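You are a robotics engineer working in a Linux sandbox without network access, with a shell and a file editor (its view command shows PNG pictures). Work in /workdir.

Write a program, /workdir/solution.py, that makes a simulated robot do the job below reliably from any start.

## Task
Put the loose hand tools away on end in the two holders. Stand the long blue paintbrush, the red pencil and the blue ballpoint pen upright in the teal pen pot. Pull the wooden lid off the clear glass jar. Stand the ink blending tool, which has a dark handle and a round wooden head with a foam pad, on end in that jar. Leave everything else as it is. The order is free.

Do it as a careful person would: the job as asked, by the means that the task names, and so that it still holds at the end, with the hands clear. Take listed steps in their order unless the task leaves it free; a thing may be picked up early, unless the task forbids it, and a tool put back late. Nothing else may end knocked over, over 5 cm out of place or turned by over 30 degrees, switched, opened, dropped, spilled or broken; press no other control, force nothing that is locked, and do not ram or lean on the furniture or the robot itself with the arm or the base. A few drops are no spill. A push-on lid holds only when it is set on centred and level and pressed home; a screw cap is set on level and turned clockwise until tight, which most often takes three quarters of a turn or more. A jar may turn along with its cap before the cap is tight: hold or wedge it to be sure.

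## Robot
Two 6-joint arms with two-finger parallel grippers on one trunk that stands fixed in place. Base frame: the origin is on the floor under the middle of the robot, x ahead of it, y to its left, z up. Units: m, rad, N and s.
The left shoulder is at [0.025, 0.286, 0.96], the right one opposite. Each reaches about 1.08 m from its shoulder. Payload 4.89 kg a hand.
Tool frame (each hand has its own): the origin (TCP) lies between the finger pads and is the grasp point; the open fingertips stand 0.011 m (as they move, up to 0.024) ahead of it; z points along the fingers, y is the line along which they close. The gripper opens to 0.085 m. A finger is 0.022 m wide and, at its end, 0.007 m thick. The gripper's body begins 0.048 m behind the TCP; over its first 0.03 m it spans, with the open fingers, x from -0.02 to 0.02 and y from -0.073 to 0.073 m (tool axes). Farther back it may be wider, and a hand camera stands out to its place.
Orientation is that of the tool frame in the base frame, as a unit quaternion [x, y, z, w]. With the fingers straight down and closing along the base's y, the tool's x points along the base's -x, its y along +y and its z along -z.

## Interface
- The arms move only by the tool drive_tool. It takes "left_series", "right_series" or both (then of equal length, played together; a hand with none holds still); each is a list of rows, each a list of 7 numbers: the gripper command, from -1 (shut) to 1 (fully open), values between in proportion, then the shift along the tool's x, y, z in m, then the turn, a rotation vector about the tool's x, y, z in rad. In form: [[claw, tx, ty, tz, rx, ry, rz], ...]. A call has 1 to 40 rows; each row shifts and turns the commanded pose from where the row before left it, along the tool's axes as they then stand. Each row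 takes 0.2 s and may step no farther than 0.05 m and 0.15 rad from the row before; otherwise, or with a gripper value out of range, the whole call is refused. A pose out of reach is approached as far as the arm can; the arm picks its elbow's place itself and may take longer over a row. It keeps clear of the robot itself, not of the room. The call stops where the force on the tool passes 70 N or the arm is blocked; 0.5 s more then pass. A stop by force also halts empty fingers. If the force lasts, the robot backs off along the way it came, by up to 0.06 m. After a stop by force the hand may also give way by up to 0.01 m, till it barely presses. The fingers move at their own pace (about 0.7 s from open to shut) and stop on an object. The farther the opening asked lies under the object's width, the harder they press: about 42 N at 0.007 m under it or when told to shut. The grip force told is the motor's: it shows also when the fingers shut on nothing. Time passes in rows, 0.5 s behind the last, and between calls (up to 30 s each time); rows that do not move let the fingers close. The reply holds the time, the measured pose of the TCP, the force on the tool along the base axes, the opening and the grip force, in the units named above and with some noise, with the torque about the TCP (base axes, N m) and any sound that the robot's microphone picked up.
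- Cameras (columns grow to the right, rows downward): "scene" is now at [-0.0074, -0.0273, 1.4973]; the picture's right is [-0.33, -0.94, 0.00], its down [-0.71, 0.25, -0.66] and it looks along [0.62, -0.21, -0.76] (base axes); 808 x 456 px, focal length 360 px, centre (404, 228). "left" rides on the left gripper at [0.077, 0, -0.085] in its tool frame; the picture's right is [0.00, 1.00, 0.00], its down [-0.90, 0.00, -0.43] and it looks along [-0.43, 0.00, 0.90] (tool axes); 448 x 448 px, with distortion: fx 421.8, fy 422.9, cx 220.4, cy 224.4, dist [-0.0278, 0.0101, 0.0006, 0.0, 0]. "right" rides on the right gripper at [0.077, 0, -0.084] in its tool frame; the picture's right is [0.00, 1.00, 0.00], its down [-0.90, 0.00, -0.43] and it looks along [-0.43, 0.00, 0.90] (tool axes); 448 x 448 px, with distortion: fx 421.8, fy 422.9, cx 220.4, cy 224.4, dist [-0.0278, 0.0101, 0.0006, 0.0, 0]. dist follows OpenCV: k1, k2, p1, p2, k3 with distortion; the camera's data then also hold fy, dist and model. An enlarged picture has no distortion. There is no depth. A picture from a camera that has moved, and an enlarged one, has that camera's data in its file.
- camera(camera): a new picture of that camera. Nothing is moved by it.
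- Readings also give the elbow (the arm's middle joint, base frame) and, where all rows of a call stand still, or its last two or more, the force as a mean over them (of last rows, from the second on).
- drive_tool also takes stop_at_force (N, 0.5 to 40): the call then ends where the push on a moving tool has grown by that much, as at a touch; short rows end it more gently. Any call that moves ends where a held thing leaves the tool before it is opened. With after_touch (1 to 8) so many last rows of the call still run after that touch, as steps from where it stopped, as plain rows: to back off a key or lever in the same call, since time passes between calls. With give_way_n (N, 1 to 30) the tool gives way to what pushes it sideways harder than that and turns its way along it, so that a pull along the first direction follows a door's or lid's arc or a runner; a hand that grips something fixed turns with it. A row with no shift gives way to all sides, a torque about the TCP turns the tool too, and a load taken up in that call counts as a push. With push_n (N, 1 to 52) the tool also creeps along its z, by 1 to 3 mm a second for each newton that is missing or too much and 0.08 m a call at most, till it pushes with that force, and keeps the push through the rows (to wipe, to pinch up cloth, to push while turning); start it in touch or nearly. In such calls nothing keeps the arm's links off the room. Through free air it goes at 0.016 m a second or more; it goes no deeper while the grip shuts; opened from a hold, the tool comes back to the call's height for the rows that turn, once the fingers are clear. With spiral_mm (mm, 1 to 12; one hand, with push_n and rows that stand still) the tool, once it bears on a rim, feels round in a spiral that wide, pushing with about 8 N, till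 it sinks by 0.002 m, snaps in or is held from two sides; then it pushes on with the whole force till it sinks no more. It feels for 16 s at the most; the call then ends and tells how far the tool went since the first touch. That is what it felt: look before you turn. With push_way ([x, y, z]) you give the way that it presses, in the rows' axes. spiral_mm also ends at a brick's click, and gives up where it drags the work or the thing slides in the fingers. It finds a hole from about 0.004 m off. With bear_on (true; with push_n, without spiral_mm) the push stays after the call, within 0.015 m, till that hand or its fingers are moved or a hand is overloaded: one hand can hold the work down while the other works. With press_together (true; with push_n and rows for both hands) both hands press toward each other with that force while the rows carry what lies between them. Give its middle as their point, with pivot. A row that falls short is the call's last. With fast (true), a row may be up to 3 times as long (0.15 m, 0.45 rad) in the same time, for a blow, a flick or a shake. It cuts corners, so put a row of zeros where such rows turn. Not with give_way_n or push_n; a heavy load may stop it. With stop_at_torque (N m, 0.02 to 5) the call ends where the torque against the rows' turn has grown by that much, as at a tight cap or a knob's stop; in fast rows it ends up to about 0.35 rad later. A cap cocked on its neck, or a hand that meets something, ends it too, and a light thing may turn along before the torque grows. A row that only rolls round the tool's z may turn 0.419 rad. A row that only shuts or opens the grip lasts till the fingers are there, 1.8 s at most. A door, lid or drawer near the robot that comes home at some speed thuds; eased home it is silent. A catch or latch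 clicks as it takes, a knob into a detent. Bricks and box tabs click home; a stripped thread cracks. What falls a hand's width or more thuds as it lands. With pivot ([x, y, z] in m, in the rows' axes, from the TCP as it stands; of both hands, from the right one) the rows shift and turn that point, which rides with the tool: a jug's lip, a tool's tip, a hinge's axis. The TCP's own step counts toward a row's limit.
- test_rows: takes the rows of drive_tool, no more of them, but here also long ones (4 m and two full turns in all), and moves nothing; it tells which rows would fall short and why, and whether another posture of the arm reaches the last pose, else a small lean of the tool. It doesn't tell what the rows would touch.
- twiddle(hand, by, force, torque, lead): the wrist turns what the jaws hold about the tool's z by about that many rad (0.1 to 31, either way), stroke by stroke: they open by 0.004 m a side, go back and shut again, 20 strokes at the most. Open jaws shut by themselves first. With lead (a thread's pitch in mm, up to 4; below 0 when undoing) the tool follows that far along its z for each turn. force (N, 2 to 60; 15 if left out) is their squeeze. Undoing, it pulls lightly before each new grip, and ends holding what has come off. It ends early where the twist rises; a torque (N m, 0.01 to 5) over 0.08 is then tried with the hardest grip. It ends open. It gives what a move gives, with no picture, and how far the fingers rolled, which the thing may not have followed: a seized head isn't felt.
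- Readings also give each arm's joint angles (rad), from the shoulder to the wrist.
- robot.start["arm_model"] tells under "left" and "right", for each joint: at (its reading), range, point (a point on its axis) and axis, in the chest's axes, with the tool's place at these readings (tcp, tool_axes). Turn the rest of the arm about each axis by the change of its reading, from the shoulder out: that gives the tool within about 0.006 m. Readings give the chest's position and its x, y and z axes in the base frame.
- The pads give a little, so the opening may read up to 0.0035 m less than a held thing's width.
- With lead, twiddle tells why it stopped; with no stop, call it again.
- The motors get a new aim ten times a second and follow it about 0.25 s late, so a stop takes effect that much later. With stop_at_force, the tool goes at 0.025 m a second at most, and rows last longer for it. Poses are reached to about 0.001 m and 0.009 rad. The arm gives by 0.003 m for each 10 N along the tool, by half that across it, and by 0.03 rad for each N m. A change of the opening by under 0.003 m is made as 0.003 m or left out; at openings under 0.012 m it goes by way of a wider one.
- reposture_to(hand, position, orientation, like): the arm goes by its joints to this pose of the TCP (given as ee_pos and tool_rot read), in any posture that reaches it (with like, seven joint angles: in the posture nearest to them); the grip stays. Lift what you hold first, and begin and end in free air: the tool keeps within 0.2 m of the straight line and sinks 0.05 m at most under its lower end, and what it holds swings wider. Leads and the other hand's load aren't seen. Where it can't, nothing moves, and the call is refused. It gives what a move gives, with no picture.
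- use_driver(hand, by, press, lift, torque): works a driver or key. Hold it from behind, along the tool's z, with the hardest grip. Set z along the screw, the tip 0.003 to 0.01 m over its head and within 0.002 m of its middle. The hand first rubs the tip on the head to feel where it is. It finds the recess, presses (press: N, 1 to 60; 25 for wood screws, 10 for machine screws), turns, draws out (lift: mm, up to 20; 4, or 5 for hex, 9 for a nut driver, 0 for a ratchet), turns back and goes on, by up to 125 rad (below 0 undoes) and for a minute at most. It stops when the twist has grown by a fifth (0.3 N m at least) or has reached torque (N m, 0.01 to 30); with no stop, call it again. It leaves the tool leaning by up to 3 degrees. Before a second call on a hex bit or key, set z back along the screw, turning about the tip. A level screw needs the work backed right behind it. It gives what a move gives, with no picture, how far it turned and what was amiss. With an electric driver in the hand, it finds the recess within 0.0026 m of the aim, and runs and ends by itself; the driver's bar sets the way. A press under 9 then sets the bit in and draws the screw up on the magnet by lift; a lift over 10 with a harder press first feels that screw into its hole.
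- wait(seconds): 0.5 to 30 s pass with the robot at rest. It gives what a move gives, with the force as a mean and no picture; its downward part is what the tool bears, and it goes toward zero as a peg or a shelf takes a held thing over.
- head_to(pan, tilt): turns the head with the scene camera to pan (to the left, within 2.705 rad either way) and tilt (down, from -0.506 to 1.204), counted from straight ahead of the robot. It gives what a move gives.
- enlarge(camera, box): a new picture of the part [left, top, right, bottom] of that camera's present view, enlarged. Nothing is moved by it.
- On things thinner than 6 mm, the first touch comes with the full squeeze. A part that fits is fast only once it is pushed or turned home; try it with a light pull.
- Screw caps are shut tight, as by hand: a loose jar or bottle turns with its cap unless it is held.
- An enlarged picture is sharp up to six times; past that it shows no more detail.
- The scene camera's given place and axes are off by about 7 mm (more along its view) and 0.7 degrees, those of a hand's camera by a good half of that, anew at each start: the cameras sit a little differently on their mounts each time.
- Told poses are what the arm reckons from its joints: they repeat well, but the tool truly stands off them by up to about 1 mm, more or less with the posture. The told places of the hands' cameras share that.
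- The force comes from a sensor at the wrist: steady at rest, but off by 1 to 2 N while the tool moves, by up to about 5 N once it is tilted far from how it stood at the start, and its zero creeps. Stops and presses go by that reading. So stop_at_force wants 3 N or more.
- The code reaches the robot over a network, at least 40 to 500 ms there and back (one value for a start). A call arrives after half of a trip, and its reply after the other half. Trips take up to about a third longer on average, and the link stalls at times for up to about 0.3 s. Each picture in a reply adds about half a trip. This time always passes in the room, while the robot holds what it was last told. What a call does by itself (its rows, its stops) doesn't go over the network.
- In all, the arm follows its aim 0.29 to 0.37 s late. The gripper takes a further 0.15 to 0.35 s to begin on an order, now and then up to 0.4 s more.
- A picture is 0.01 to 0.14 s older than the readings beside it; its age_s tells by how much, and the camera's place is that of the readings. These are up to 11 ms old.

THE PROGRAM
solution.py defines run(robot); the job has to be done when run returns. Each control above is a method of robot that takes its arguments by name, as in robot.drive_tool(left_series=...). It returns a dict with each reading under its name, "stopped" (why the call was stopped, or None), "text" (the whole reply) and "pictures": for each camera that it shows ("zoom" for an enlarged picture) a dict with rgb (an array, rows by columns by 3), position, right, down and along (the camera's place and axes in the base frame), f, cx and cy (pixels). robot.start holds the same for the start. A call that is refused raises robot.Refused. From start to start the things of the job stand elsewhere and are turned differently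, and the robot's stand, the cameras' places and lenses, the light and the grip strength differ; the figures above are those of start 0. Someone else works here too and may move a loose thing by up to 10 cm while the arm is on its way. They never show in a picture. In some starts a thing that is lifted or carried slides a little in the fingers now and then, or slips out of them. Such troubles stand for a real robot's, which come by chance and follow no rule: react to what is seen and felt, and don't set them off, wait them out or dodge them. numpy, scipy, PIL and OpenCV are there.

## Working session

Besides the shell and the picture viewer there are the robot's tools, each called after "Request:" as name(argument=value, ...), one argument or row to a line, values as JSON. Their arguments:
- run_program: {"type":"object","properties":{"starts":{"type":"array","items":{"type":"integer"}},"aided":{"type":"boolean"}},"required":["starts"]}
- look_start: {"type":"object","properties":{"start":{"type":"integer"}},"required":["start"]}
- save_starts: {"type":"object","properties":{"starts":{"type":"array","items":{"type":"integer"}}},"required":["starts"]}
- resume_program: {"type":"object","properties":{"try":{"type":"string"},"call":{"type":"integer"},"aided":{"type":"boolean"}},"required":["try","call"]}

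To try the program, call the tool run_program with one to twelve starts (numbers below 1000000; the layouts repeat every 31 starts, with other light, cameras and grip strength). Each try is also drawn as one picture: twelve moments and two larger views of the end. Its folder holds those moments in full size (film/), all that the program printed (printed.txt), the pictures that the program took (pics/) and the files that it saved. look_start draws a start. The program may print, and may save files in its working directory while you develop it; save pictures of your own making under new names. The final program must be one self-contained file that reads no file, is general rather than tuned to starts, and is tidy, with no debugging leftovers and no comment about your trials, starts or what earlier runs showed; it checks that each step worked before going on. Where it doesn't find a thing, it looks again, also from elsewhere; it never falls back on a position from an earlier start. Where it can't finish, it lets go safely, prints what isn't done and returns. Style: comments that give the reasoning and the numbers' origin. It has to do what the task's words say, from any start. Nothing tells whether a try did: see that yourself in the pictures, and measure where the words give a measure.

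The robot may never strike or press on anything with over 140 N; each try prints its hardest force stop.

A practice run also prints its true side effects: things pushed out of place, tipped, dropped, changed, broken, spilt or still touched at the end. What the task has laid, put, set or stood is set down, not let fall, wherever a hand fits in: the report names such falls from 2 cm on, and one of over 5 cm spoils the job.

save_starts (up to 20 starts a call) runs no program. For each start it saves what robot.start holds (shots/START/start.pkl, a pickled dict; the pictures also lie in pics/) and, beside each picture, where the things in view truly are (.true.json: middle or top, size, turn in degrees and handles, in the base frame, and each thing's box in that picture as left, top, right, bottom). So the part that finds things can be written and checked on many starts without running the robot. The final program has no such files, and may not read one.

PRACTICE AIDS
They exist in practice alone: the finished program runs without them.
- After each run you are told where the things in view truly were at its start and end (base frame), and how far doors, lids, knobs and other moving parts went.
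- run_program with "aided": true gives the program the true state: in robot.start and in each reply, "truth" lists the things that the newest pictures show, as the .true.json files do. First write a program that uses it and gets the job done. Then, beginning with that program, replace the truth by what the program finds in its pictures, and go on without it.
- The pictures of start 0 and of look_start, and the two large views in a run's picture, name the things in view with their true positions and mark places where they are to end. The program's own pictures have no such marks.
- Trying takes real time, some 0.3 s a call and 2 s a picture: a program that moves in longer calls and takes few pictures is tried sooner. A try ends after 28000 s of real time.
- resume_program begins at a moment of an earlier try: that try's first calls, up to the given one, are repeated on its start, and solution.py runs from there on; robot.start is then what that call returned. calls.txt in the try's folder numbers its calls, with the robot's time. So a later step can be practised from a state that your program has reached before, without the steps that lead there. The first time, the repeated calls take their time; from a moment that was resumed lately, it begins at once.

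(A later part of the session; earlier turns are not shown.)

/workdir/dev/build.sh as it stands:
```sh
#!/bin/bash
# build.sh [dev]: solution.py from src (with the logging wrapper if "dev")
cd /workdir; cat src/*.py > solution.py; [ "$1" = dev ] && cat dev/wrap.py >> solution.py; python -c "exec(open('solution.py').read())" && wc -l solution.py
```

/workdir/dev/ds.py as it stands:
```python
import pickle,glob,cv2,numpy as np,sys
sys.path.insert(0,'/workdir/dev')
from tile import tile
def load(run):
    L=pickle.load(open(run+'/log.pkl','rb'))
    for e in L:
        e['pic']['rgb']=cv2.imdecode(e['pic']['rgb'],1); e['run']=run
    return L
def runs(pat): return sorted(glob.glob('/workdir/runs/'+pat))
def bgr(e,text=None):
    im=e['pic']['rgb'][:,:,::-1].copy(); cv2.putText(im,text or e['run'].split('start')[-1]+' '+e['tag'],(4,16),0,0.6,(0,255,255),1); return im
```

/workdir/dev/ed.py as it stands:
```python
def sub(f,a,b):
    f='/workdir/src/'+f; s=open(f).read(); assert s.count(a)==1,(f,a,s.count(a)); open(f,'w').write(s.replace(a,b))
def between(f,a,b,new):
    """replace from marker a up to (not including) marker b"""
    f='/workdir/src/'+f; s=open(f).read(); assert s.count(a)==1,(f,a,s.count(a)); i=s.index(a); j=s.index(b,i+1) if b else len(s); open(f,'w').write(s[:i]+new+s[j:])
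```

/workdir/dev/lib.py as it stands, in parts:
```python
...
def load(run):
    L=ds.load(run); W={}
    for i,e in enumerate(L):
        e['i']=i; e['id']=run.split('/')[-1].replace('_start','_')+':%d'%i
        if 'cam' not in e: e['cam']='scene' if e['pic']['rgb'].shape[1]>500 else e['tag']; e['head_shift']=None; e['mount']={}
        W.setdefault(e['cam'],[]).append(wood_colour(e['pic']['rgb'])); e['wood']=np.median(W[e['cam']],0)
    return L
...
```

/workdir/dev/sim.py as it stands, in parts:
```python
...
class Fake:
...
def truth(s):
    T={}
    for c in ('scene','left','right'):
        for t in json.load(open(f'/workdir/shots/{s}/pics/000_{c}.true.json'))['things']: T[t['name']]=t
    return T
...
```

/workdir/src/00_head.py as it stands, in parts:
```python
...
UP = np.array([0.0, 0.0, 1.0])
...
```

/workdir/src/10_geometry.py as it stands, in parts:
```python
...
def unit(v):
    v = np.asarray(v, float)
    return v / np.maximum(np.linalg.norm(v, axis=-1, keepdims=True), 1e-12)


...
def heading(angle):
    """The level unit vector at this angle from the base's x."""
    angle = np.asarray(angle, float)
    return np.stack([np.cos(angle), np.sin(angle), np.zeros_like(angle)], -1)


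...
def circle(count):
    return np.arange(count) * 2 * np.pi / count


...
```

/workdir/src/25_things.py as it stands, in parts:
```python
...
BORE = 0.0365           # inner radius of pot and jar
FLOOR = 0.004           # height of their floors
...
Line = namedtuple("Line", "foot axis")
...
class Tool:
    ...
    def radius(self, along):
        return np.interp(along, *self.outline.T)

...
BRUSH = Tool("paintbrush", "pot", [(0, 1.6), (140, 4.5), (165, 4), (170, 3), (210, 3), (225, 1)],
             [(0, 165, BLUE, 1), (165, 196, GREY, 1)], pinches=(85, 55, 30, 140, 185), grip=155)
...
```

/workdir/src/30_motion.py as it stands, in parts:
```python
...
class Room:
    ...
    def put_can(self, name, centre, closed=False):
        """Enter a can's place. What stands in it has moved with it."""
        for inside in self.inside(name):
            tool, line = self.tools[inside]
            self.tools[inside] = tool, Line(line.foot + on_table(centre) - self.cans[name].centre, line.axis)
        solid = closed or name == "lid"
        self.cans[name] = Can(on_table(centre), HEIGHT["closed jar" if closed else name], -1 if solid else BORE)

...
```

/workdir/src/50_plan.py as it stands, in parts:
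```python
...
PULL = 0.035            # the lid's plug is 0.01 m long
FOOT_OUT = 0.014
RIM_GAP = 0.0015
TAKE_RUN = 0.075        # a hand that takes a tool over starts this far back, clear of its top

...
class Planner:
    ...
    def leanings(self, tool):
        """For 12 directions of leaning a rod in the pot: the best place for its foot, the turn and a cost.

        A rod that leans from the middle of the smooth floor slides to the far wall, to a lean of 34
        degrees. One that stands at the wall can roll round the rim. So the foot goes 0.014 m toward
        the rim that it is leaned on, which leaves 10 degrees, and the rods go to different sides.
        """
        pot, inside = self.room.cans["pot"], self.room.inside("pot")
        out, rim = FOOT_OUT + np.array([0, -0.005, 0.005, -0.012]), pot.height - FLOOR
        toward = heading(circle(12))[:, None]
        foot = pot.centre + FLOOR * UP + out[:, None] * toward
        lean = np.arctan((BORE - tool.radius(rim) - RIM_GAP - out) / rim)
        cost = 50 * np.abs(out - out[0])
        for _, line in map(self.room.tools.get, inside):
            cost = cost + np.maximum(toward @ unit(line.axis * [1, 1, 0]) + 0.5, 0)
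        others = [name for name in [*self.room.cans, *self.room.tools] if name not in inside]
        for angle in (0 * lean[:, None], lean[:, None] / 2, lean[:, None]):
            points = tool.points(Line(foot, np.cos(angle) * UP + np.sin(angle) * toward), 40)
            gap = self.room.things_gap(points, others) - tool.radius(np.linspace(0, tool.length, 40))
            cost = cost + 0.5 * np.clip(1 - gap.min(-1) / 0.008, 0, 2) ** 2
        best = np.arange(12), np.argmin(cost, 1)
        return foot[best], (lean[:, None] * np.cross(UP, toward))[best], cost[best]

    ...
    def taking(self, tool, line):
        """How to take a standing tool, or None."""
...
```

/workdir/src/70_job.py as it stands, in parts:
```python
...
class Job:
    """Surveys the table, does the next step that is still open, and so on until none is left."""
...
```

```bash
cd /workdir; cat dev/sim.py; cat dev/ed.py; cat dev/wrap.py
```

```text
"""kinematic stand-in: whole job with true perception; reports troubles, least clearances, loaded times"""
exec(open('/workdir/dev/lib.py').read())
import json,pickle,types,io,traceback
class Fake:
    class Refused(Exception): pass
    def __init__(s,start): s.start=start; s.r=dict(start); s.t=0; s.bad=[]; s.loaded={}
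    def test_rows(s,**k): return {'text':'ok'}
    def drive_tool(s,left_series=None,right_series=None,**o):
        hand='left' if left_series else 'right'; rows=np.array(left_series or right_series); rig=s.rig
        assert len(rows)<=40 and np.linalg.norm(rows[:,1:4],axis=1).max()<=.05 and np.linalg.norm(rows[:,4:],axis=1).max()<=.15
        P=rig.pose(hand); path=[]
        for r in rows:
            M=np.eye(4); M[:3,:3]=Rotation.from_rotvec(r[4:]).as_matrix(); M[:3,3]=r[1:4]; P=P@M; path.append(P)
        q,ok=rig.arms[hand].inverse(np.array(path)); s.t+=.2*len(rows)+.8
        st='/'.join(f.name for f in traceback.extract_stack() if f.name in ('open_jar','lay_lid','return_jar','pick','take','grasp','insert','let_go','watch','check_holder','inspect','park','travel','take_jar'))
        if len(rig.load[hand]): k=s.job.held[hand][0].name[:4]+('P' if 'grasp' in st else '') if hand in s.job.held else 'lid'; s.loaded[k]=s.loaded.get(k,0)+.2*len(rows)*(np.abs(rows[:,1:]).max()>0)
        lim=rig.arms[hand].limits; over=np.maximum(lim[:,0]-q,q-lim[:,1]).max()
        if over>.03: s.bad.append('limit %.2f j%d %s'%(over,np.maximum(lim[:,0]-q,q-lim[:,1]).max(0).argmax(),st))
        w=(rows[0,0]+1)/2*.085; r=dict(s.r); 
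        if w>0: r[hand+'_grip_width']=w
        g=spheres_gap(*rig.arms[hand].spheres(q,gripper_spheres(rig.width(hand))),*rig.body(OTHER[hand],False)).min()
        if g<.003: s.bad.append('arms %.0f %s'%(g*1000,st))
        ig=[s.job.now]+['jar']*('jar' in st)+['lid']*('lay_lid' in st)
        g=rig.clearance(hand,q,load=EMPTY,ignore=ig,low=True,other=False).min()
        if g<-.001: s.bad.append('room %.0f %s %s'%(g*1000,s.job.now,st))
        r.update({hand+'_joint angles':np.insert(q[-1],2,0),hand+'_ee_pos':P[:3,3],hand+'_tool_rot':Rotation.from_matrix(P[:3,:3]).as_quat(),'stopped':None})
        s.r=r; return r
def truth(s):
    T={}
    for c in ('scene','left','right'):
        for t in json.load(open(f'/workdir/shots/{s}/pics/000_{c}.true.json'))['things']: T[t['name']]=t
    return T
def main(seed):
    s=seed%31; T=truth(s); rnd=np.random.default_rng(seed)
    robot=Fake(pickle.load(open(f'/workdir/shots/{s}/start.pkl','rb'))); job=Job(robot); room,rig,eyes=job.room,job.rig,job.eyes; robot.rig=rig; robot.job=job; job.now=''
    room.edge=T['ink blending tool']['centre'][0]-0.165+rnd.normal(0,.004); room.back=room.edge+0.28
    room.put_can('pot',np.array(T['teal pen pot']['centre'])); room.put_can('jar',np.array(T['glass storage jar']['centre']),True)
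    for n,tool in TN.items(): room.tools[tool.name]=(tool,true_line(T[n]))
    moved=''
    if seed>=31:      # someone has moved a thing
        for _ in range(300):
            n=rnd.choice(list(room.tools)+list(room.cans)); d=rnd.uniform(.04,.1)*heading(rnd.uniform(0,7))
            if n in room.cans:
                c=room.cans[n].centre+d
                if room.free_radius(c,[n])>.05: room.put_can(n,c,n=='jar'); moved=n; break
            else:
                tool,l=room.tools[n]; l=tool.lying(tool.middle(l)+d,azimuth_of(l.axis)+rnd.normal(0,.3))
                if room.free_radius(tool.points(l),[n]).min()>.02: room.tools[n]=tool,l; moved=n; break
    eyes.head_shift=np.zeros(3); eyes.survey=lambda:None; pic0=types.SimpleNamespace(erase=lambda *a:0)
    eyes.snap=lambda h:types.SimpleNamespace(position=to_base(rig.pose(h),CAMERA_PLACE),erase=lambda *a:0); eyes.zoom=lambda p:(robot.bad.append('head view'),pic0)[1]
    def fit_can(pics,kind,near,reach):
        if kind=='closed jar' and reach==.015: return None
        return room.cans[kind.split()[-1]].centre
    eyes.fit_can=fit_can; eyes.spot_tools=lambda *a:{n:l for n,(t,l) in room.tools.items()}
    G=globals(); G['find_again']=lambda p,t,l:(l,1); G['find_held']=lambda p,t,pose,e,part:(e,1)
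    def upright(p,tool,c,e):
        if tool is INK or flat_distance(e.foot,c)>.028: return e,1
        a=heading(azimuth_of(e.axis)+rnd.normal(0,.2)); f=c+FLOOR*UP-.032*a
        return (Line(f,unit(.066*a+.094*UP)),1) if rnd.random()<.12 else (e,1)
    G['find_upright']=upright
    rig.feel=lambda h,goal,last:bool(rig.line(h,goal,.2)) if last else False
    job.set_down=lambda h,pose,w:rig.line(h,pose,.2)
    def eg(h,w,what): robot.r[h+'_grip_width']=w; rig.reading=robot.r
    job.expect_grip=eg
    lg=job.release
    def release(hand,o):
        if hand in job.held and OTHER[hand] not in job.held and job.held[hand][0].name not in room.tools:
            t,l=job.held[hand]; l=line_to_base(rig.pose(hand),l); room.tools[t.name]=t,(l if stands(l) else t.lying(t.middle(l),azimuth_of(l.axis))); robot.bad.append('laid '+t.name)
        lg(hand,o)
    job.release=release
    pa=job.put_away
    def put_away(tool): job.now=tool.name; pa(tool)
    job.put_away=put_away
    t0=time.process_time(); out=io.StringIO()
    with contextlib.redirect_stdout(out):
        try: job.work()
        except Exception: print(traceback.format_exc()[-600:])
    txt=out.getvalue().replace('The job is done.\n','').replace('Could not ','').strip().replace('\n',' || ')
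    return '%3d %-6s t%.0f cpu%.0f %s %s %s'%(seed,moved[:6],robot.t,time.process_time()-t0,' '.join('%s%.0f'%x for x in robot.loaded.items()),robot.bad or '',txt[:600])
if __name__=='__main__':
    import multiprocessing as mp
    a=sys.argv[1:]; seeds=range(int(a[1]),int(a[2])) if a[0]=='r' else [int(x) for x in a]
    with mp.Pool(2) as p:
        for o in p.imap(main,seeds): print(o,flush=True)
def sub(f,a,b):
    f='/workdir/src/'+f; s=open(f).read(); assert s.count(a)==1,(f,a,s.count(a)); open(f,'w').write(s.replace(a,b))
def between(f,a,b,new):
    """replace from marker a up to (not including) marker b"""
    f='/workdir/src/'+f; s=open(f).read(); assert s.count(a)==1,(f,a,s.count(a)); i=s.index(a); j=s.index(b,i+1) if b else len(s); open(f,'w').write(s[:i]+new+s[j:])


# ======================= development wrapper (not part of the program) =======================
import pickle, sys, time, traceback
np.set_printoptions(precision=4, suppress=True, linewidth=200)
TRUE_NAME = {'paintbrush': 'art brush', 'pot': 'teal pen pot', 'jar': 'glass storage jar', 'closed jar': 'lid'}
class Spy:
    def __init__(s, robot):
        s.r = robot; s.start = robot.start; s.Refused = robot.Refused; s.T = {}; s.log = []; s.n = 0; s.last = robot.start
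        s.note(robot.start)
    def note(s, r):
        tr = r.get('truth') or []
        if isinstance(tr, dict): tr = tr.get('things', [])
        for t in tr: s.T[t['name']] = t
    def __getattr__(s, k):
        f = getattr(s.r, k)
        def g(**kw):
            s.n += 1
            r = f(**kw); s.note(r)
            if 'left_ee_pos' in r: s.last = r
            if k in ('camera', 'enlarge'):
                p = dict(list(r['pictures'].values())[0]); p['rgb'] = cv2.imencode('.jpg', p['rgb'], [cv2.IMWRITE_JPEG_QUALITY, 98, cv2.IMWRITE_JPEG_SAMPLING_FACTOR, cv2.IMWRITE_JPEG_SAMPLING_FACTOR_444])[1]
                st = [fr.name for fr in traceback.extract_stack() if fr.name in ('survey','align','inspect','calibrate','watch','check_holder','pick','take','take_jar')]
                j = JOB[0]
                s.log.append(dict(n=s.n, tag='/'.join(st), cam=kw['camera'], pic=p, truth=dict(s.T), mount=dict(j.eyes.mount), head_shift=j.eyes.head_shift,
                                  poses={h: j.rig.pose(h) for h in HANDS}, held={h: (t.name, t not in TOOLS, tuple(l)) for h, (t, l) in j.held.items()},
                                  tools={n: (t not in TOOLS, tuple(l)) for n, (t, l) in j.room.tools.items()}, cans={n: tuple(c) for n, c in j.room.cans.items()}))
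                say('pic', len(s.log) - 1, kw['camera'], '/'.join(st))
            elif r.get('stopped') or 'heard' in r.get('text', ''):
                say('  stop', str(r.get('stopped'))[:60], [l for l in r['text'].split('\n') if 'heard' in l])
            return r
        return g
JOB = []; SPY = []; OUT = []
def say(*a):
    OUT.append('%3d %5.0f ' % (SPY[0].n, SPY[0].last.get('clock', 0)) + ' '.join(str(x) for x in a))
def true_c(name):
    t = SPY[0].T.get(TRUE_NAME.get(name, name))
    return None if t is None else np.array(t['centre'])
def err(p, name, k=2):
    c = true_c(name)
    return '' if c is None or p is None else 'err' + str(((np.asarray(p) - c)[:k] * 1000).round(1))
def hook(owner, name, after):
    f = owner[name] if isinstance(owner, dict) else getattr(owner, name)
    def g(*a, **k):
        t0 = time.process_time()
        r = f(*a, **k)
        try: after(r, time.process_time() - t0, *a, **k)
        except Exception as e: say('hook', name, repr(e))
        return r
    if isinstance(owner, dict): owner[name] = g
    else: setattr(owner, name, g)
G = globals(); SC = []
hook(G, 'find_centre', lambda r, t, *a, **k: SC.append(round(r[1], 2)))
def _can(r, t, s, pictures, kind, near, reach):
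    say('  can', kind, SC[-len(pictures):], None if r is None else r[:2], err(r, kind), 'reach', np.max(reach))
hook(Eyes, 'fit_can', _can)
def _tools(r, t, s, pictures, near, reach):
    say('  tools', ' | '.join('%s%s %s %s' % (n[:6], ' up' * stands(l), TS.get((n, l.foot.tobytes())), err(TOOL_NAMED[n].middle(l), n)) for n, l in r.items()), '%.1fs' % t)
TS = {}
def _ts(r, t, p, tool, *a, **k):
    if r[0] is not None: TS[tool.name, r[0].foot.tobytes()] = round(r[1], 2)
hook(G, 'find_lying', _ts); hook(G, 'find_standing', _ts)
hook(Eyes, 'spot_tools', _tools)
hook(G, 'find_again', lambda r, t, p, tool, line: say('  again', tool.name, round(r[1], 2), err(tool.middle(r[0]), tool.name), 'moved', ((tool.middle(r[0]) - tool.middle(line)) * 1000).round(1)))
hook(G, 'find_held', lambda r, t, p, tool, pose, e, part: say('  held', tool.name, round(r[1], 2), 'foot moved', ((r[0].foot - e.foot) * 1000).round(1), 'swing %.1f' % np.degrees(angle_between(r[0].axis, e.axis)), err(tool.middle(line_to_base(pose, r[0])), tool.name, 3), 'prior', err(tool.middle(line_to_base(pose, e)), tool.name, 3)))
hook(G, 'find_upright', lambda r, t, p, tool, c, e=None: say('  upright', tool.name, round(r[1], 2), 'lean %.0f' % np.degrees(angle_between(r[0].axis, UP)), err(tool.middle(r[0]), tool.name, 3), 'prior', err(tool.middle(e), tool.name, 3) if e else ''))
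hook(G, 'find_mount', lambda r, t, v, g: say('  mount', (r[0].ravel() * 1000).round(1), 'agree %.2f' % r[1], len(v), '%.1fs' % t))
hook(Eyes, 'measure_strip', lambda r, t, s, p: say('  strip %.3f %.3f' % (s.room.edge, s.room.back)))
hook(Rig, 'grip', lambda r, t, s, hand, o: say('  grip', hand, '%.3f -> %.4f' % (o, r)))
hook(Rig, 'feel', lambda r, t, s, hand, goal, last: say('  feel', hand, r, 'short', ((s.pose(hand) - goal)[:3, 3] * 1000).round(1), 'last %.0f' % (last * 1000), 'F', s.force(hand).round(1)))
hook(Planner, 'handover', lambda r, t, s, tool, line: say('  handover', tool.name, r and '%s @%.3f t%.1f f%d' % r.pinch, r and r.offer[:3, 3], r and 'slant %.2f roll %.1f' % (np.arcsin(-r.taking.hold.axis[0]), r.taking.roll), '%.1fs' % t))
hook(Planner, 'opening', lambda r, t, s: say('  opening', r and (r.top_hand, 'tilt %.2f' % angle_between(r.grip[:3, 2], -UP), [w[:2] for w in r.way]), '%.1fs' % t))
def announce(name):
    f = getattr(Job, name)
    def g(s, *a, **k):
        say(name.upper(), *[getattr(x, 'name', x if isinstance(x, str) else '') for x in a])
        try: return f(s, *a, **k)
        except Trouble as e:
            say('TROUBLE in', name, e); raise
    setattr(Job, name, g)
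for _n in ('open_jar', 'lay_lid', 'return_jar', 'put_away', 'pick', 'take', 'insert', 'let_go', 'check'): announce(_n)
def run(robot):
    for l in (JOB, SPY, OUT): l.clear()
    spy = Spy(robot); SPY.append(spy); t0 = time.time(); c0 = time.process_time()
    job = Job(spy); JOB.append(job)
    try: job.work()
    except Exception:
        OUT.append(traceback.format_exc()); print(traceback.format_exc()[-700:])
    print('calls', spy.n, 'pics', len(spy.log), 'real %.0f cpu %.0f' % (time.time() - t0, time.process_time() - c0))
    open('trace.txt', 'w').write('\n'.join(OUT) + '\n'); pickle.dump(spy.log, open('log.pkl', 'wb'))
```

```bash
cd /workdir; export OMP_NUM_THREADS=1 OPENBLAS_NUM_THREADS=1
cat > /tmp/e1.py <<'EOF'
exec(open('/workdir/dev/ed.py').read())
sub('50_plan.py','''FOOT_OUT = 0.014
RIM_GAP = 0.0015
''','''RIM_PUSH = 0.0025       # a rod is leaned on the rim by the error in their places, so that it does not fall on it
''')
between('50_plan.py','        A rod that leans from the middle','        toward = heading(circle(12))[:, None]','''        A rod that leans from the middle of the smooth floor slides to the far wall, to a lean of 34
        degrees. One that stands at the wall rolls round the rim. So its foot goes toward the rim
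        that it is leaned on, till 0.13 rad are left, or more where another rod is in the way.
        """
        pot, inside = self.room.cans["pot"], self.room.inside("pot")
        lean, rim = np.array([0.13, 0.18, 0.25, 0.33]), pot.height - FLOOR
        out = BORE - tool.radius(rim) + RIM_PUSH - rim * np.tan(lean)
''')
sub('50_plan.py','''        lean = np.arctan((BORE - tool.radius(rim) - RIM_GAP - out) / rim)
        cost = 50 * np.abs(out - out[0])
''','''        # The rods go to different sides; the top-heavy brush to the near one, in reach if it slides.
        cost = 5 * (lean - lean[0]) + (0.4 if tool is BRUSH else -0.2) * toward[..., 0]
''')
EOF
python /tmp/e1.py; cat dev/lib.py
cat > dev/e_take.py <<'EOF'
exec(open('/workdir/dev/sim.py').read().split("def main")[0])
for extra in ((),(1.15,)):
  tot=0;out=[]
  for s in range(0,31):
    T=truth(s); robot=Fake(pickle.load(open(f'/workdir/shots/{s}/start.pkl','rb'))); job=Job(robot); room=job.room
    room.edge=T['ink blending tool']['centre'][0]-0.165; room.back=room.edge+0.28
    room.put_can('pot',np.array(T['teal pen pot']['centre'])); room.put_can('jar',np.array(T['glass storage jar']['centre']))
    c=room.cans['pot'].centre
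    BRUSH.slants=sorted({k*x for x in (0.55,0.85)+extra for k in (1,-1)})
    r=''
    for az in circle(6):
        a=heading(az); l=Line(c+FLOOR*UP-.032*a,unit(.066*a+.094*UP)); room.tools[BRUSH.name]=BRUSH,l
        r+='.' if job.planner.taking(BRUSH,l) else 'X'
    tot+=r.count('X')
    if 'X' in r: out.append('%d:%s(%.2f,%.2f)'%(s,r,*c[:2]))
  print(extra,tot,out)
EOF
cd dev; time python e_take.py
```

```text
import glob,sys,time
sys.path.insert(0,'/workdir/dev')
exec(''.join(open(f).read() for f in sorted(glob.glob('/workdir/src/*.py'))))
import ds
from ds import *
np.set_printoptions(precision=3,suppress=True,linewidth=170)
TN={'art brush':BRUSH,'pencil':PENCIL,'pen':PEN,'ink blending tool':INK}
def load(run):
    L=ds.load(run); W={}
    for i,e in enumerate(L):
        e['i']=i; e['id']=run.split('/')[-1].replace('_start','_')+':%d'%i
        if 'cam' not in e: e['cam']='scene' if e['pic']['rgb'].shape[1]>500 else e['tag']; e['head_shift']=None; e['mount']={}
        W.setdefault(e['cam'],[]).append(wood_colour(e['pic']['rgb'])); e['wood']=np.median(W[e['cam']],0)
    return L
def true_line(t):
    tool=TN[t['name']]; yaw=np.radians(t['yaw'])+{'pen':np.pi,'ink blending tool':np.pi/2}.get(t['name'],0)
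    return tool.lying(np.array(t['centre']),yaw)
def pic(e):
    if e["cam"]=="scene": return Picture(e["pic"],e['wood']) if e["head_shift"] is None else Picture(e["pic"],e['wood'],e["head_shift"])
    if e['cam'] not in e['mount']: return Picture(e["pic"],e['wood'])
    m=e["mount"][e["cam"]]; m=m if m.ndim==2 else np.array([m,0*m])
    return Picture(e["pic"],e['wood'],*(m@e["poses"][e["cam"]][:3,:3].T))
def tc(e,n): return np.array(e['truth'][{'paintbrush':'art brush','pot':'teal pen pot','jar':'glass storage jar'}.get(n,n)]['centre'])
def get(*ids):
    C={}; out=[]
    for s in ids:
        r,i=s.split(':'); r=r.replace('_','_start')
        if r not in C: C[r]=load('/workdir/runs/'+r)
        out.append(C[r][int(i)])
    return out
def vis(p): return np.clip(p.rgb,0,255).astype(np.uint8)[:,:,::-1].copy()
def lay(p,k): return cv2.cvtColor((p.layers[k]*255).astype(np.uint8),cv2.COLOR_GRAY2BGR)
def txt(im,t): cv2.putText(im,t,(4,16),0,0.6,(0,255,255),1); return im
() 17 ['0:X.....(0.81,-0.05)', '2:X.....(0.93,-0.11)', '4:X.....(0.87,-0.16)', '6:X.....(0.86,-0.03)', '7:X.....(0.86,-0.04)', '8:X.....(0.79,0.04)', '10:X.....(0.90,-0.06)', '13:X.....(0.83,0.03)', '14:X.....(0.92,-0.15)', '15:X.....(0.83,-0.10)', '17:X.....(0.82,-0.14)', '19:X.....(0.87,0.16)', '21:X.....(0.83,-0.06)', '22:X.....(0.86,-0.15)', '27:X.....(0.80,-0.05)', '28:X.....(0.89,-0.27)', '29:X.....(0.86,-0.05)']
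(1.15,) 6 ['2:X.....(0.93,-0.11)', '6:X.....(0.86,-0.03)', '7:X.....(0.86,-0.04)', '10:X.....(0.90,-0.06)', '14:X.....(0.92,-0.15)', '29:X.....(0.86,-0.05)']
real	1m16.443s
user	1m15.863s
sys	0m0.344s
```

```bash
cd /workdir; cat dev/rec.py; python - <<'EOF'
import json,glob,numpy as np
for f in sorted(glob.glob('/workdir/runs/023*/rec.json')):
    for r in json.load(open(f)):
        if r['e']<.02 and r['gap']>0: continue
        b=np.array(r['b2'][:3]); p=np.array(r['pot2'][:3])
        if b[2]<.868:
            az=np.degrees(np.arctan2(r['axis'][1],r['axis'][0])); a2=np.degrees(np.arctan2(*(b-p)[1::-1]))
            if r['e']>.02: print(r['e'],r['gap'],'%.0f'%((a2-az+180)%360-180),end=' | ')
EOF
```

```text
import json,glob,sys,numpy as np
from collections import defaultdict
R=[]
for f in sorted(glob.glob('/workdir/runs/'+sys.argv[1]+'*/rec.json')):
    rs=json.load(open(f)); s=f.split('start')[1].split('/')[0]
    for r in rs:
        r['s']=s; r['ok']=r['b2'][2]>.868; a=np.array(r['axis']); t=a[:2]/np.hypot(*a[:2]); n=np.array([-t[1],t[0]])
        p1=np.array(r['pot1'][:2]); b1=np.array(r['b1'][:3]); foot=np.array(r['foot'])
        r['az']=np.degrees(np.arctan2(t[1],t[0])); r['rel']=(r['az']-r['pot1'][3])
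        pe=np.array(r['pot0'][:2])-p1; be=b1[:2]-(foot+.1125*a)[:2]
        r['pe']=np.array([pe@t,pe@n])*1000; r['be']=np.array([be@t,be@n])*1000
        r['turn']=(r['b2'][3]-r['az']+180)%360-180; r['fin']=r['b2'][3]-r['pot2'][3]; r['cl']=abs(np.array(r['y'][:2])@t)
        R.append(r)
    print(s,''.join('+' if r['ok'] else '.' for r in rs),'troubles',open(f.replace('rec.json','trace.txt')).read().count('TROUBLE in put_away'))
if __name__=='__main__':
    G=defaultdict(list)
    for r in R: G[r['e'],r['gap']].append(r)
    for k in sorted(G): print(k,'%d/%d'%(sum(r['ok'] for r in G[k]),len(G[k])),'turn ok',[round(r['turn']) for r in G[k] if r['ok']],'bad',[round(r['turn']) for r in G[k] if not r['ok']])
    print('pot err',np.std([r['pe'] for r in R],0),'brush err',np.mean([r['be'] for r in R],0),np.std([r['be'] for r in R],0))
    for n in (8,10,12,14,16,18,20,24,32):
        print(n,'final az periodicity ok %.2f bad %.2f'%tuple(abs(np.mean([np.exp(1j*n*np.radians(r['fin'])) for r in R if r['ok']==v])) for v in (True,False)),end=' | ')
0.023 0.0015 84 | 0.023 0.0015 -47 | 0.023 -0.0025 21 | 0.023 0.0015 -131 | 0.023 -0.0025 49 | 0.023 -0.0025 -13 | 0.023 0.0015 -3 | 0.023 0.0015 -36 | 0.023 0.0015 -2 | 
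```

```bash
cd /workdir; export OMP_NUM_THREADS=1 OPENBLAS_NUM_THREADS=1; dev/build.sh; cd dev; time python sim.py r 0 62
```

```text
< truncated: earlier output is in /tmp/bash_jobs.1000/b87327a371e9/stdout >
cannot both get at the jar || pull the lid off the jar: the hands cannot both get at the jar || Not done: straighten the pen in the pot
 12        t526 cpu24 lid7 ink P5 ink 9 penP3 pen13 pencP7 penc29 painP3 pain18  Not done: straighten the pen in the pot
 13        t529 cpu24 lid5 ink P5 ink 11 penP2 pen16 pencP10 penc20 painP6 pain19  Not done: straighten the pen in the pot
 14        t449 cpu15 lid4 ink P7 ink 11 penP3 pen12 pencP8 penc13 painP3 pain13  
 15        t487 cpu30 lid4 ink P6 ink 12 penP2 pen17 pencP3 penc14 painP3 pain17  Not done: straighten the pen in the pot
 16        t547 cpu35 lid4 ink P5 ink 12 penP3 pen12 pencP7 penc26 painP3 pain19  Not done: straighten the pen in the pot
 17        t646 cpu31 lid4 ink P5 ink 13 penP3 pen15 pencP7 penc29 painP10 pain22  
 18        t489 cpu26 lid6 ink P5 ink 12 penP6 pen17 pencP2 penc17 painP2 pain19  
 19        t441 cpu16 lid4 ink P5 ink 9 penP3 pen13 pencP2 penc14 painP4 pain14  
 20        t602 cpu27 lid9 ink P5 ink 13 penP2 pen15 pencP8 penc26 painP2 pain18  Not done: straighten the pen in the pot
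 21        t438 cpu15 lid4 ink P5 ink 10 penP4 pen11 pencP2 penc17 painP3 pain13  
 22        t520 cpu22 lid5 ink P5 ink 9 penP3 pen12 pencP7 penc24 painP5 pain12  Not done: straighten the pen in the pot
 23        t447 cpu20 lid4 ink P5 ink 11 penP5 pen12 pencP2 penc13 painP4 pain13  Not done: straighten the pen in the pot
 24        t687 cpu29 lid6 ink P5 ink 11 penP3 pen12 pencP7 penc25 painP7 pain26  
 25        t568 cpu24 lid10 ink P5 ink 12 penP3 pen13 pencP8 penc24 painP3 pain19  
 26        t449 cpu19 lid4 ink P5 ink 10 penP8 pen11 pencP4 penc12 painP3 pain17  Not done: straighten the pen in the pot
 27        t444 cpu19 lid5 ink P5 ink 9 penP3 pen14 pencP3 penc18 painP3 pain14  Not done: straighten the pen in the pot
 28        t573 cpu18 lid4 ink P6 ink 12 penP3 pen14 pencP10 penc22 painP9 pain20  Not done: straighten the pen in the pot
 29        t625 cpu25 lid4 ink P5 ink 10 penP6 pen12 pencP2 penc14 painP18 pain54  Not done: straighten the pen in the pot
 30        t482 cpu17 lid5 ink P5 ink 8 penP5 pen11 pencP2 penc16 painP3 pain17  Not done: straighten the pen in the pot
 31 jar    t528 cpu21 lid4 ink P5 ink 10 penP5 pen12 pencP2 penc17 painP7 pain27  
 32 jar    t439 cpu15 lid9 ink P5 ink 10 penP3 pen12 pencP3 penc13 painP2 pain18  
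 33 pen    t632 cpu22 lid6 ink P6 ink 8 penP7 pen12 pencP7 penc42 painP8 pain26  
 34 paintb t762 cpu30 lid8 ink P5 ink 12 penP3 pen11 pencP13 penc46 painP7 pain26  
 35 pencil t565 cpu22 lid7 ink P5 ink 11 penP6 pen11 pencP8 penc23 painP4 pain14  Not done: straighten the pen in the pot
 36 pencil t635 cpu25 lid4 ink P7 ink 9 penP3 pen11 pencP7 penc28 painP8 pain28 ['laid ink blending tool'] 
 37 ink bl t561 cpu22 lid4 ink P6 ink 10 penP6 pen11 pencP2 penc14 painP7 pain40  
 38 jar    t439 cpu22 lid5 ink P5 ink 8 penP3 pen11 pencP4 penc12 painP6 pain15  
 39 pencil t444 cpu28 lid4 ink P5 ink 10 penP3 pen12 pencP2 penc14 painP6 pain18  
 40 pen    t491 cpu25 lid5 ink P5 ink 9 penP3 pen12 pencP3 penc13 painP3 pain14  
 41 pot    t440 cpu21 lid4 ink P5 ink 11 penP4 pen12 pencP4 penc15 painP3 pain12  Not done: straighten the pen in the pot
 42 ink bl t544 cpu42 penP3 pen16 pencP3 penc18 painP3 pain19 lid7 ink P4 ink 12  pull the lid off the jar: the hands cannot both get at the jar || pull the lid off the jar: the hands cannot both get at the jar || pull the lid off the jar: the hands cannot both get at the jar
 43 pen    t449 cpu19 lid6 ink P5 ink 9 penP3 pen15 pencP3 penc13 painP3 pain18  
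 44 ink bl t523 cpu22 lid5 penP2 pen16 pencP5 penc10 painP6 pain15 ink P6 ink 14  stand the ink blending tool in the jar: no hand can take the ink blending tool || stand the ink blending tool in the jar: no hand can take the ink blending tool || stand the ink blending tool in the jar: no hand can take the ink blending tool
 45 ink bl t551 cpu18 lid4 ink P5 ink 8 penP3 pen12 pencP8 penc18 painP8 pain26  Not done: straighten the pen in the pot
Still running in the background as job /tmp/bash_jobs.1000/b87327a371e9 (pid 6714).
```

```bash
sleep 150; cat /tmp/bash_jobs.1000/b87327a371e9/stdout | grep -v "pen in the pot$" | cut -c1-260 | awk 'length>85'; cd /workdir; dev/build.sh dev
```

```text
 36 pencil t635 cpu25 lid4 ink P7 ink 9 penP3 pen11 pencP7 penc28 painP8 pain28 ['laid ink blending tool'] 
 42 ink bl t544 cpu42 penP3 pen16 pencP3 penc18 painP3 pain19 lid7 ink P4 ink 12  pull the lid off the jar: the hands cannot both get at the jar || pull the lid off the jar: the hands cannot both get at the jar || pull the lid off the jar: the hands cannot bot
 44 ink bl t523 cpu22 lid5 penP2 pen16 pencP5 penc10 painP6 pain15 ink P6 ink 14  stand the ink blending tool in the jar: no hand can take the ink blending tool || stand the ink blending tool in the jar: no hand can take the ink blending tool || stand the ink 
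2189 solution.py
```

Request:
run_program(
  starts=[228,229,232,233,237,241,243,247],
  aided=true,
)

```text
start 228: the program ran to its end; ended at 1111 s after 515 calls; force stops 0; side effects: none; picture: runs/024_start228/film.png
truly, at the start (base frame, m): art brush middle [0.765, 0.006, 0.765], turned 88.0 degrees; teal pen pot middle [0.745, -0.177, 0.809], turned -2.0 degrees; pencil middle [0.639, -0.029, 0.764], turned 145.0 degrees; pen middle [0.613, -0.363, 0.765], turned 122.0 degrees; glass storage jar middle [0.734, -0.405, 0.807], turned -25.0 degrees; ink blending tool middle [0.744, 0.26, 0.775], turned -90.0 degrees; lid middle [0.734, -0.405, 0.857], turned -25.0 degrees
truly, at the end (base frame, m): art brush middle [0.771, -0.22, 0.876], turned -75.0 degrees; teal pen pot middle [0.768, -0.185, 0.809], turned -1.0 degrees; pencil middle [0.783, -0.191, 0.836], turned -44.0 degrees; pen middle [0.764, -0.19, 0.822], turned 9.0 degrees; glass storage jar middle [0.737, -0.406, 0.807], turned -25.0 degrees; ink blending tool middle [0.735, -0.405, 0.805], turned -169.0 degrees
truly, parts that move: embossing folder lid turns from 0 (shut) to 78 (open) degrees: -0 at the start, -0 to -0 on the way, -0 at the end; press bed slides from 0 (shut) to 165 (open) mm: 0 at the start, 0 to 0 on the way, 0 at the end; press crank turns from 0 (shut) to 360 (open) degrees: 0 at the start, 0 to 0 on the way, 0 at the end; bottom page margin turns from -150 (shut) to 150 (open) degrees: 0 at the start, 0 to 0 on the way, 0 at the end; lower page margin turns from -150 (shut) to 150 (open) degrees: -0 at the start, -0 to -0 on the way, -0 at the end
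Could not put the jar back in its place: the right hand did not get round the jar
Could not put the jar back in its place: there is no way back for the jar
Could not put the jar back in its place: there is no way back for the jar
Could not put the jar back in its place: there is no way back for the jar
Could not put the jar back in its place: there is no way back for the jar
Could not put the jar back in its place: there is no way back for the jar
Not done: straighten the pen in the pot; straighten the pencil in the pot
calls 515 pics 108 real 1544 cpu 118

start 229: the program ran to its end; ended at 2803 s after 1346 calls; force stops 0; side effects: art brush on the floor; pen pot was pushed out of place; picture: runs/024_start229/film.png
truly, at the start (base frame, m): art brush middle [0.841, 0.173, 0.765], turned -60.0 degrees; teal pen pot middle [0.714, 0.019, 0.809], turned 169.0 degrees; pencil middle [0.638, 0.249, 0.764], turned 90.0 degrees; pen middle [0.754, -0.338, 0.765], turned -6.0 degrees; glass storage jar middle [0.773, -0.124, 0.807], turned -157.0 degrees; ink blending tool middle [0.794, 0.36, 0.775], turned -90.0 degrees; lid middle [0.773, -0.124, 0.857], turned -157.0 degrees
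truly, at the end (base frame, m): art brush middle [0.507, 0.476, 0.005], turned -29.0 degrees; teal pen pot middle [0.731, 0.018, 0.809], turned 135.0 degrees; pencil middle [0.714, -0.009, 0.85], turned -119.0 degrees; pen middle [0.74, 0.019, 0.823], turned -115.0 degrees; glass storage jar middle [0.773, -0.124, 0.807], turned -157.0 degrees; ink blending tool middle [0.776, -0.118, 0.805], turned -126.0 degrees
truly, parts that move: bottom page margin turns from -150 (shut) to 150 (open) degrees: 0 at the start, 0 to 0 on the way, 0 at the end; lower page margin turns from -150 (shut) to 150 (open) degrees: -0 at the start, -0 to -0 on the way, -0 at the end; embossing folder lid turns from 0 (shut) to 78 (open) degrees: -0 at the start, -0 to -0 on the way, -0 at the end; press bed slides from 0 (shut) to 165 (open) mm: 0 at the start, 0 to 0 on the way, 0 at the end; leaf tape end turns from -70 (shut) to 70 (open) degrees: 0 at the start, 0 to 0 on the way, 0 at the end; dotted tape end turns from -70 (shut) to 70 (open) degrees: -0 at the start, -0 to -0 on the way, -0 at the end; press crank turns from 0 (shut) to 360 (open) degrees: 0 at the start, 0 to 0 on the way, 0 at the end; steel roller turns from 0 (shut) to 360 (open) degrees: 0 at the start, 0 to 0 on the way, 0 at the end
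Could not stand the paintbrush in the pot: the paintbrush is not in the left hand
Could not straighten the pencil in the pot: the left hand met something too soon on its way down
Could not stand the pencil in the pot: the pencil is not in the left hand
Could not stand the pencil in the pot: not seen in the pot: paintbrush
Could not find the paintbrush: not seen in the pot: paintbrush
Could not find the paintbrush: not seen in the pot: paintbrush
Could not find the paintbrush: not seen in the pot: paintbrush
Could not stand the paintbrush in the pot: not seen in the pot: paintbrush
Could not stand the paintbrush in the pot: not seen in the pot: paintbrush
Could not find the paintbrush: not seen in the pot: paintbrush
Could not take a last look at the holders: not seen in the pot: paintbrush
Could not find the paintbrush: not seen in the pot: paintbrush
Could not find the paintbrush: not seen in the pot: paintbrush
Could not stand the paintbrush in the pot: not seen in the pot: paintbrush
Could not stand the paintbrush in the pot: not seen in the pot: paintbrush
Could not stand the paintbrush in the pot: not seen in the pot: paintbrush
Not done: find the paintbrush; straighten the pen in the pot; stand the paintbrush in the pot
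calls 1346 pics 315 real 3183 cpu 277

start 232: the program ran to its end; ended at 1327 s after 579 calls; force stops 0; side effects: none; picture: runs/024_start232/film.png
truly, at the start (base frame, m): art brush middle [0.73, 0.073, 0.765], turned 113.0 degrees; teal pen pot middle [0.826, -0.096, 0.809], turned -81.0 degrees; pencil middle [0.685, -0.09, 0.764], turned 26.0 degrees; pen middle [0.668, -0.348, 0.765], turned -74.0 degrees; glass storage jar middle [0.808, -0.327, 0.807], turned -40.0 degrees; ink blending tool middle [0.744, 0.31, 0.775], turned -90.0 degrees; lid middle [0.808, -0.327, 0.857], turned -40.0 degrees
truly, at the end (base frame, m): art brush middle [0.791, -0.092, 0.876], turned 164.0 degrees; teal pen pot middle [0.827, -0.096, 0.809], turned -82.0 degrees; pencil middle [0.842, -0.069, 0.849], turned 61.0 degrees; pen middle [0.851, -0.111, 0.834], turned 143.0 degrees; glass storage jar middle [0.808, -0.329, 0.807], turned -40.0 degrees; ink blending tool middle [0.805, -0.317, 0.805], turned -141.0 degrees; lid middle [0.652, 0.242, 0.773], turned -40.0 degrees
truly, parts that move: press crank turns from 0 (shut) to 360 (open) degrees: 0 at the start, 0 to 0 on the way, 0 at the end; embossing folder lid turns from 0 (shut) to 78 (open) degrees: -0 at the start, -0 to -0 on the way, -0 at the end; press bed slides from 0 (shut) to 165 (open) mm: 0 at the start, 0 to 0 on the way, 0 at the end; bottom page margin turns from -150 (shut) to 150 (open) degrees: 0 at the start, 0 to 0 on the way, 0 at the end; lower page margin turns from -150 (shut) to 150 (open) degrees: -0 at the start, -0 to -0 on the way, -0 at the end
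Could not stand the pen in the pot: the left arm was stopped: stopped in row 38 (left hand): the held thing left the tool; the commanded pose is now the measured one
Could not stand the pen in the pot: the fingers met something at the pen
Could not stand the pen in the pot: the pen is not where it was
Could not stand the pencil in the pot: the right arm was stopped: stopped in row 6 (right hand): the held thing left the tool; the commanded pose is now the measured one
Could not stand the pen in the pot: the right arm was stopped: stopped in row 6 (right hand): the held thing left the tool; the commanded pose is now the measured one
Could not stand the pen in the pot: the left hand met something too soon on its way down
The job is done.
calls 579 pics 111 real 1847 cpu 133

start 233: the program ran to its end; ended at 853 s after 415 calls; force stops 0; side effects: none; picture: runs/024_start233/film.png
truly, at the start (base frame, m): art brush middle [0.632, -0.003, 0.765], turned 54.0 degrees; teal pen pot middle [0.78, -0.255, 0.809], turned 154.0 degrees; pencil middle [0.826, -0.09, 0.764], turned -89.0 degrees; pen middle [0.638, -0.29, 0.765], turned -80.0 degrees; glass storage jar middle [0.695, -0.454, 0.807], turned -103.0 degrees; ink blending tool middle [0.744, 0.26, 0.775], turned -90.0 degrees; lid middle [0.695, -0.454, 0.857], turned -103.0 degrees
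truly, at the end (base frame, m): art brush middle [0.761, -0.221, 0.875], turned 126.0 degrees; teal pen pot middle [0.778, -0.252, 0.809], turned 154.0 degrees; pencil middle [0.757, -0.276, 0.85], turned -141.0 degrees; pen middle [0.806, -0.252, 0.835], turned 176.0 degrees; glass storage jar middle [0.693, -0.453, 0.807], turned -103.0 degrees; ink blending tool middle [0.696, -0.452, 0.805], turned 126.0 degrees
truly, parts that move: embossing folder lid turns from 0 (shut) to 78 (open) degrees: -0 at the start, -0 to -0 on the way, -0 at the end; press bed slides from 0 (shut) to 165 (open) mm: 0 at the start, 0 to 0 on the way, 0 at the end; press crank turns from 0 (shut) to 360 (open) degrees: 0 at the start, 0 to 0 on the way, 0 at the end; bottom page margin turns from -150 (shut) to 150 (open) degrees: 0 at the start, 0 to 0 on the way, 0 at the end; lower page margin turns from -150 (shut) to 150 (open) degrees: -0 at the start, -0 to -0 on the way, -0 at the end
Could not stand the pencil in the pot: the left arm was stopped: stopped in row 6 (left hand): the held thing left the tool; the commanded pose is now the measured one
Could not stand the pencil in the pot: the left arm was stopped: stopped in row 6 (left hand): the held thing left the tool; the commanded pose is now the measured one
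The job is done.
calls 415 pics 86 real 1239 cpu 100

start 237: the program ran to its end; ended at 1292 s after 570 calls; force stops 0; side effects: none; picture: runs/024_start237/film.png
truly, at the start (base frame, m): art brush middle [0.762, 0.06, 0.765], turned 82.0 degrees; teal pen pot middle [0.801, -0.121, 0.809], turned 144.0 degrees; pencil middle [0.637, 0.037, 0.764], turned -29.0 degrees; pen middle [0.634, -0.452, 0.765], turned -101.0 degrees; glass storage jar middle [0.727, -0.453, 0.807], turned -156.0 degrees; ink blending tool middle [0.744, 0.26, 0.775], turned -90.0 degrees; lid middle [0.727, -0.453, 0.857], turned -156.0 degrees
truly, at the end (base frame, m): art brush middle [0.828, -0.074, 0.876], turned 49.0 degrees; teal pen pot middle [0.809, -0.105, 0.809], turned 161.0 degrees; pencil middle [0.828, -0.099, 0.837], turned 53.0 degrees; pen middle [0.806, -0.1, 0.822], turned -23.0 degrees; glass storage jar middle [0.727, -0.452, 0.807], turned -156.0 degrees; ink blending tool middle [0.724, -0.45, 0.805], turned -170.0 degrees; lid middle [0.755, -0.632, 0.773], turned -156.0 degrees
truly, parts that move: embossing folder lid turns from 0 (shut) to 78 (open) degrees: -0 at the start, -0 to -0 on the way, -0 at the end; press bed slides from 0 (shut) to 165 (open) mm: 0 at the start, 0 to 0 on the way, 0 at the end; press crank turns from 0 (shut) to 360 (open) degrees: 0 at the start, 0 to 0 on the way, 0 at the end; bottom page margin turns from -150 (shut) to 150 (open) degrees: 0 at the start, 0 to 0 on the way, 0 at the end; lower page margin turns from -150 (shut) to 150 (open) degrees: -0 at the start, -0 to -0 on the way, -0 at the end
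Not done: straighten the pen in the pot; straighten the pencil in the pot
calls 570 pics 110 real 1700 cpu 133

start 241: the program ran to its end; ended at 790 s after 396 calls; force stops 0; side effects: none; picture: runs/024_start241/film.png
truly, at the start (base frame, m): art brush middle [0.895, 0.114, 0.765], turned -95.0 degrees; teal pen pot middle [0.672, -0.017, 0.809], turned 20.0 degrees; pencil middle [0.701, 0.159, 0.764], turned -85.0 degrees; pen middle [0.762, -0.115, 0.765], turned 178.0 degrees; glass storage jar middle [0.868, -0.396, 0.807], turned -7.0 degrees; ink blending tool middle [0.794, 0.36, 0.775], turned -90.0 degrees; lid middle [0.868, -0.396, 0.857], turned -7.0 degrees
truly, at the end (base frame, m): art brush middle [0.652, -0.048, 0.876], turned -123.0 degrees; teal pen pot middle [0.669, -0.017, 0.809], turned 18.0 degrees; pencil middle [0.654, 0.011, 0.85], turned 113.0 degrees; pen middle [0.698, -0.019, 0.834], turned 160.0 degrees; glass storage jar middle [0.868, -0.398, 0.807], turned -3.0 degrees; ink blending tool middle [0.876, -0.401, 0.805], turned -144.0 degrees
truly, parts that move: bottom page margin turns from -150 (shut) to 150 (open) degrees: 0 at the start, 0 to 0 on the way, 0 at the end; lower page margin turns from -150 (shut) to 150 (open) degrees: -0 at the start, -0 to -0 on the way, -0 at the end; embossing folder lid turns from 0 (shut) to 78 (open) degrees: -0 at the start, -0 to -0 on the way, -0 at the end; press bed slides from 0 (shut) to 165 (open) mm: 0 at the start, 0 to 0 on the way, 0 at the end; press crank turns from 0 (shut) to 360 (open) degrees: 0 at the start, 0 to 0 on the way, 0 at the end
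Could not put the jar back in its place: the jar is not in the right hand
The job is done.
calls 396 pics 79 real 1119 cpu 78

start 243: the program ran to its end; ended at 944 s after 414 calls; force stops 0; side effects: none; picture: runs/024_start243/film.png
truly, at the start (base frame, m): art brush middle [0.858, 0.17, 0.765], turned -117.0 degrees; teal pen pot middle [0.72, -0.081, 0.809], turned 40.0 degrees; pencil middle [0.688, 0.352, 0.764], turned 113.0 degrees; pen middle [0.732, -0.564, 0.765], turned 127.0 degrees; glass storage jar middle [0.79, -0.202, 0.807], turned -19.0 degrees; ink blending tool middle [0.794, 0.31, 0.775], turned -90.0 degrees; lid middle [0.79, -0.202, 0.857], turned -19.0 degrees
truly, at the end (base frame, m): art brush middle [0.702, -0.113, 0.876], turned -113.0 degrees; teal pen pot middle [0.72, -0.083, 0.809], turned 43.0 degrees; pencil middle [0.692, -0.067, 0.85], turned 152.0 degrees; pen middle [0.742, -0.099, 0.834], turned 134.0 degrees; glass storage jar middle [0.789, -0.202, 0.807], turned -19.0 degrees; ink blending tool middle [0.787, -0.194, 0.805], turned -126.0 degrees; lid middle [0.707, -0.336, 0.773], turned -19.0 degrees
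truly, parts that move: press crank turns from 0 (shut) to 360 (open) degrees: 0 at the start, 0 to 0 on the way, 0 at the end; embossing folder lid turns from 0 (shut) to 78 (open) degrees: -0 at the start, -0 to -0 on the way, -0 at the end; bottom page margin turns from -150 (shut) to 150 (open) degrees: 0 at the start, 0 to 0 on the way, 0 at the end; lower page margin turns from -150 (shut) to 150 (open) degrees: -0 at the start, -0 to -0 on the way, -0 at the end; press bed slides from 0 (shut) to 165 (open) mm: 0 at the start, 0 to 0 on the way, 0 at the end; punch catch drawer slides from 0 (shut) to 100 (open) mm: 0 at the start, 0 to 0 on the way, 0 at the end; steel roller turns from 0 (shut) to 360 (open) degrees: 0 at the start, 0 to 0 on the way, 0 at the end
Could not stand the pencil in the pot: the left arm was stopped: stopped in row 12 (right hand): the held thing left the tool; the commanded pose is now the measured one
Could not stand the paintbrush in the pot: the left arm was stopped: stopped in row 7 (left hand): the held thing left the tool; the commanded pose is now the measured one
The job is done.
calls 414 pics 81 real 1277 cpu 77

start 247: the program ran to its end; ended at 852 s after 404 calls; force stops 0; side effects: none; picture: runs/024_start247/film.png
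truly, at the start (base frame, m): art brush middle [0.858, 0.214, 0.765], turned -121.0 degrees; teal pen pot middle [0.683, -0.081, 0.809], turned 63.0 degrees; pencil middle [0.735, 0.223, 0.764], turned 85.0 degrees; pen middle [0.793, -0.397, 0.765], turned 109.0 degrees; glass storage jar middle [0.869, 0.002, 0.807], turned 77.0 degrees; ink blending tool middle [0.794, 0.36, 0.775], turned -90.0 degrees; lid middle [0.869, 0.002, 0.857], turned 77.0 degrees
truly, at the end (base frame, m): art brush middle [0.668, -0.053, 0.876], turned 116.0 degrees; teal pen pot middle [0.687, -0.083, 0.809], turned 64.0 degrees; pencil middle [0.672, -0.11, 0.848], turned -129.0 degrees; pen middle [0.714, -0.083, 0.834], turned -174.0 degrees; glass storage jar middle [0.87, 0.004, 0.807], turned 78.0 degrees; ink blending tool middle [0.867, 0.008, 0.805], turned -110.0 degrees
truly, parts that move: bottom page margin turns from -150 (shut) to 150 (open) degrees: 0 at the start, 0 to 0 on the way, 0 at the end; lower page margin turns from -150 (shut) to 150 (open) degrees: -0 at the start, -0 to -0 on the way, -0 at the end; embossing folder lid turns from 0 (shut) to 78 (open) degrees: -0 at the start, -0 to -0 on the way, -0 at the end; press bed slides from 0 (shut) to 165 (open) mm: 0 at the start, 0 to 0 on the way, 0 at the end; press crank turns from 0 (shut) to 360 (open) degrees: 0 at the start, 0 to 0 on the way, 0 at the end
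Could not stand the ink blending tool in the jar: the ink blending tool cannot be brought into the jar
The job is done.
calls 404 pics 81 real 1176 cpu 89
```

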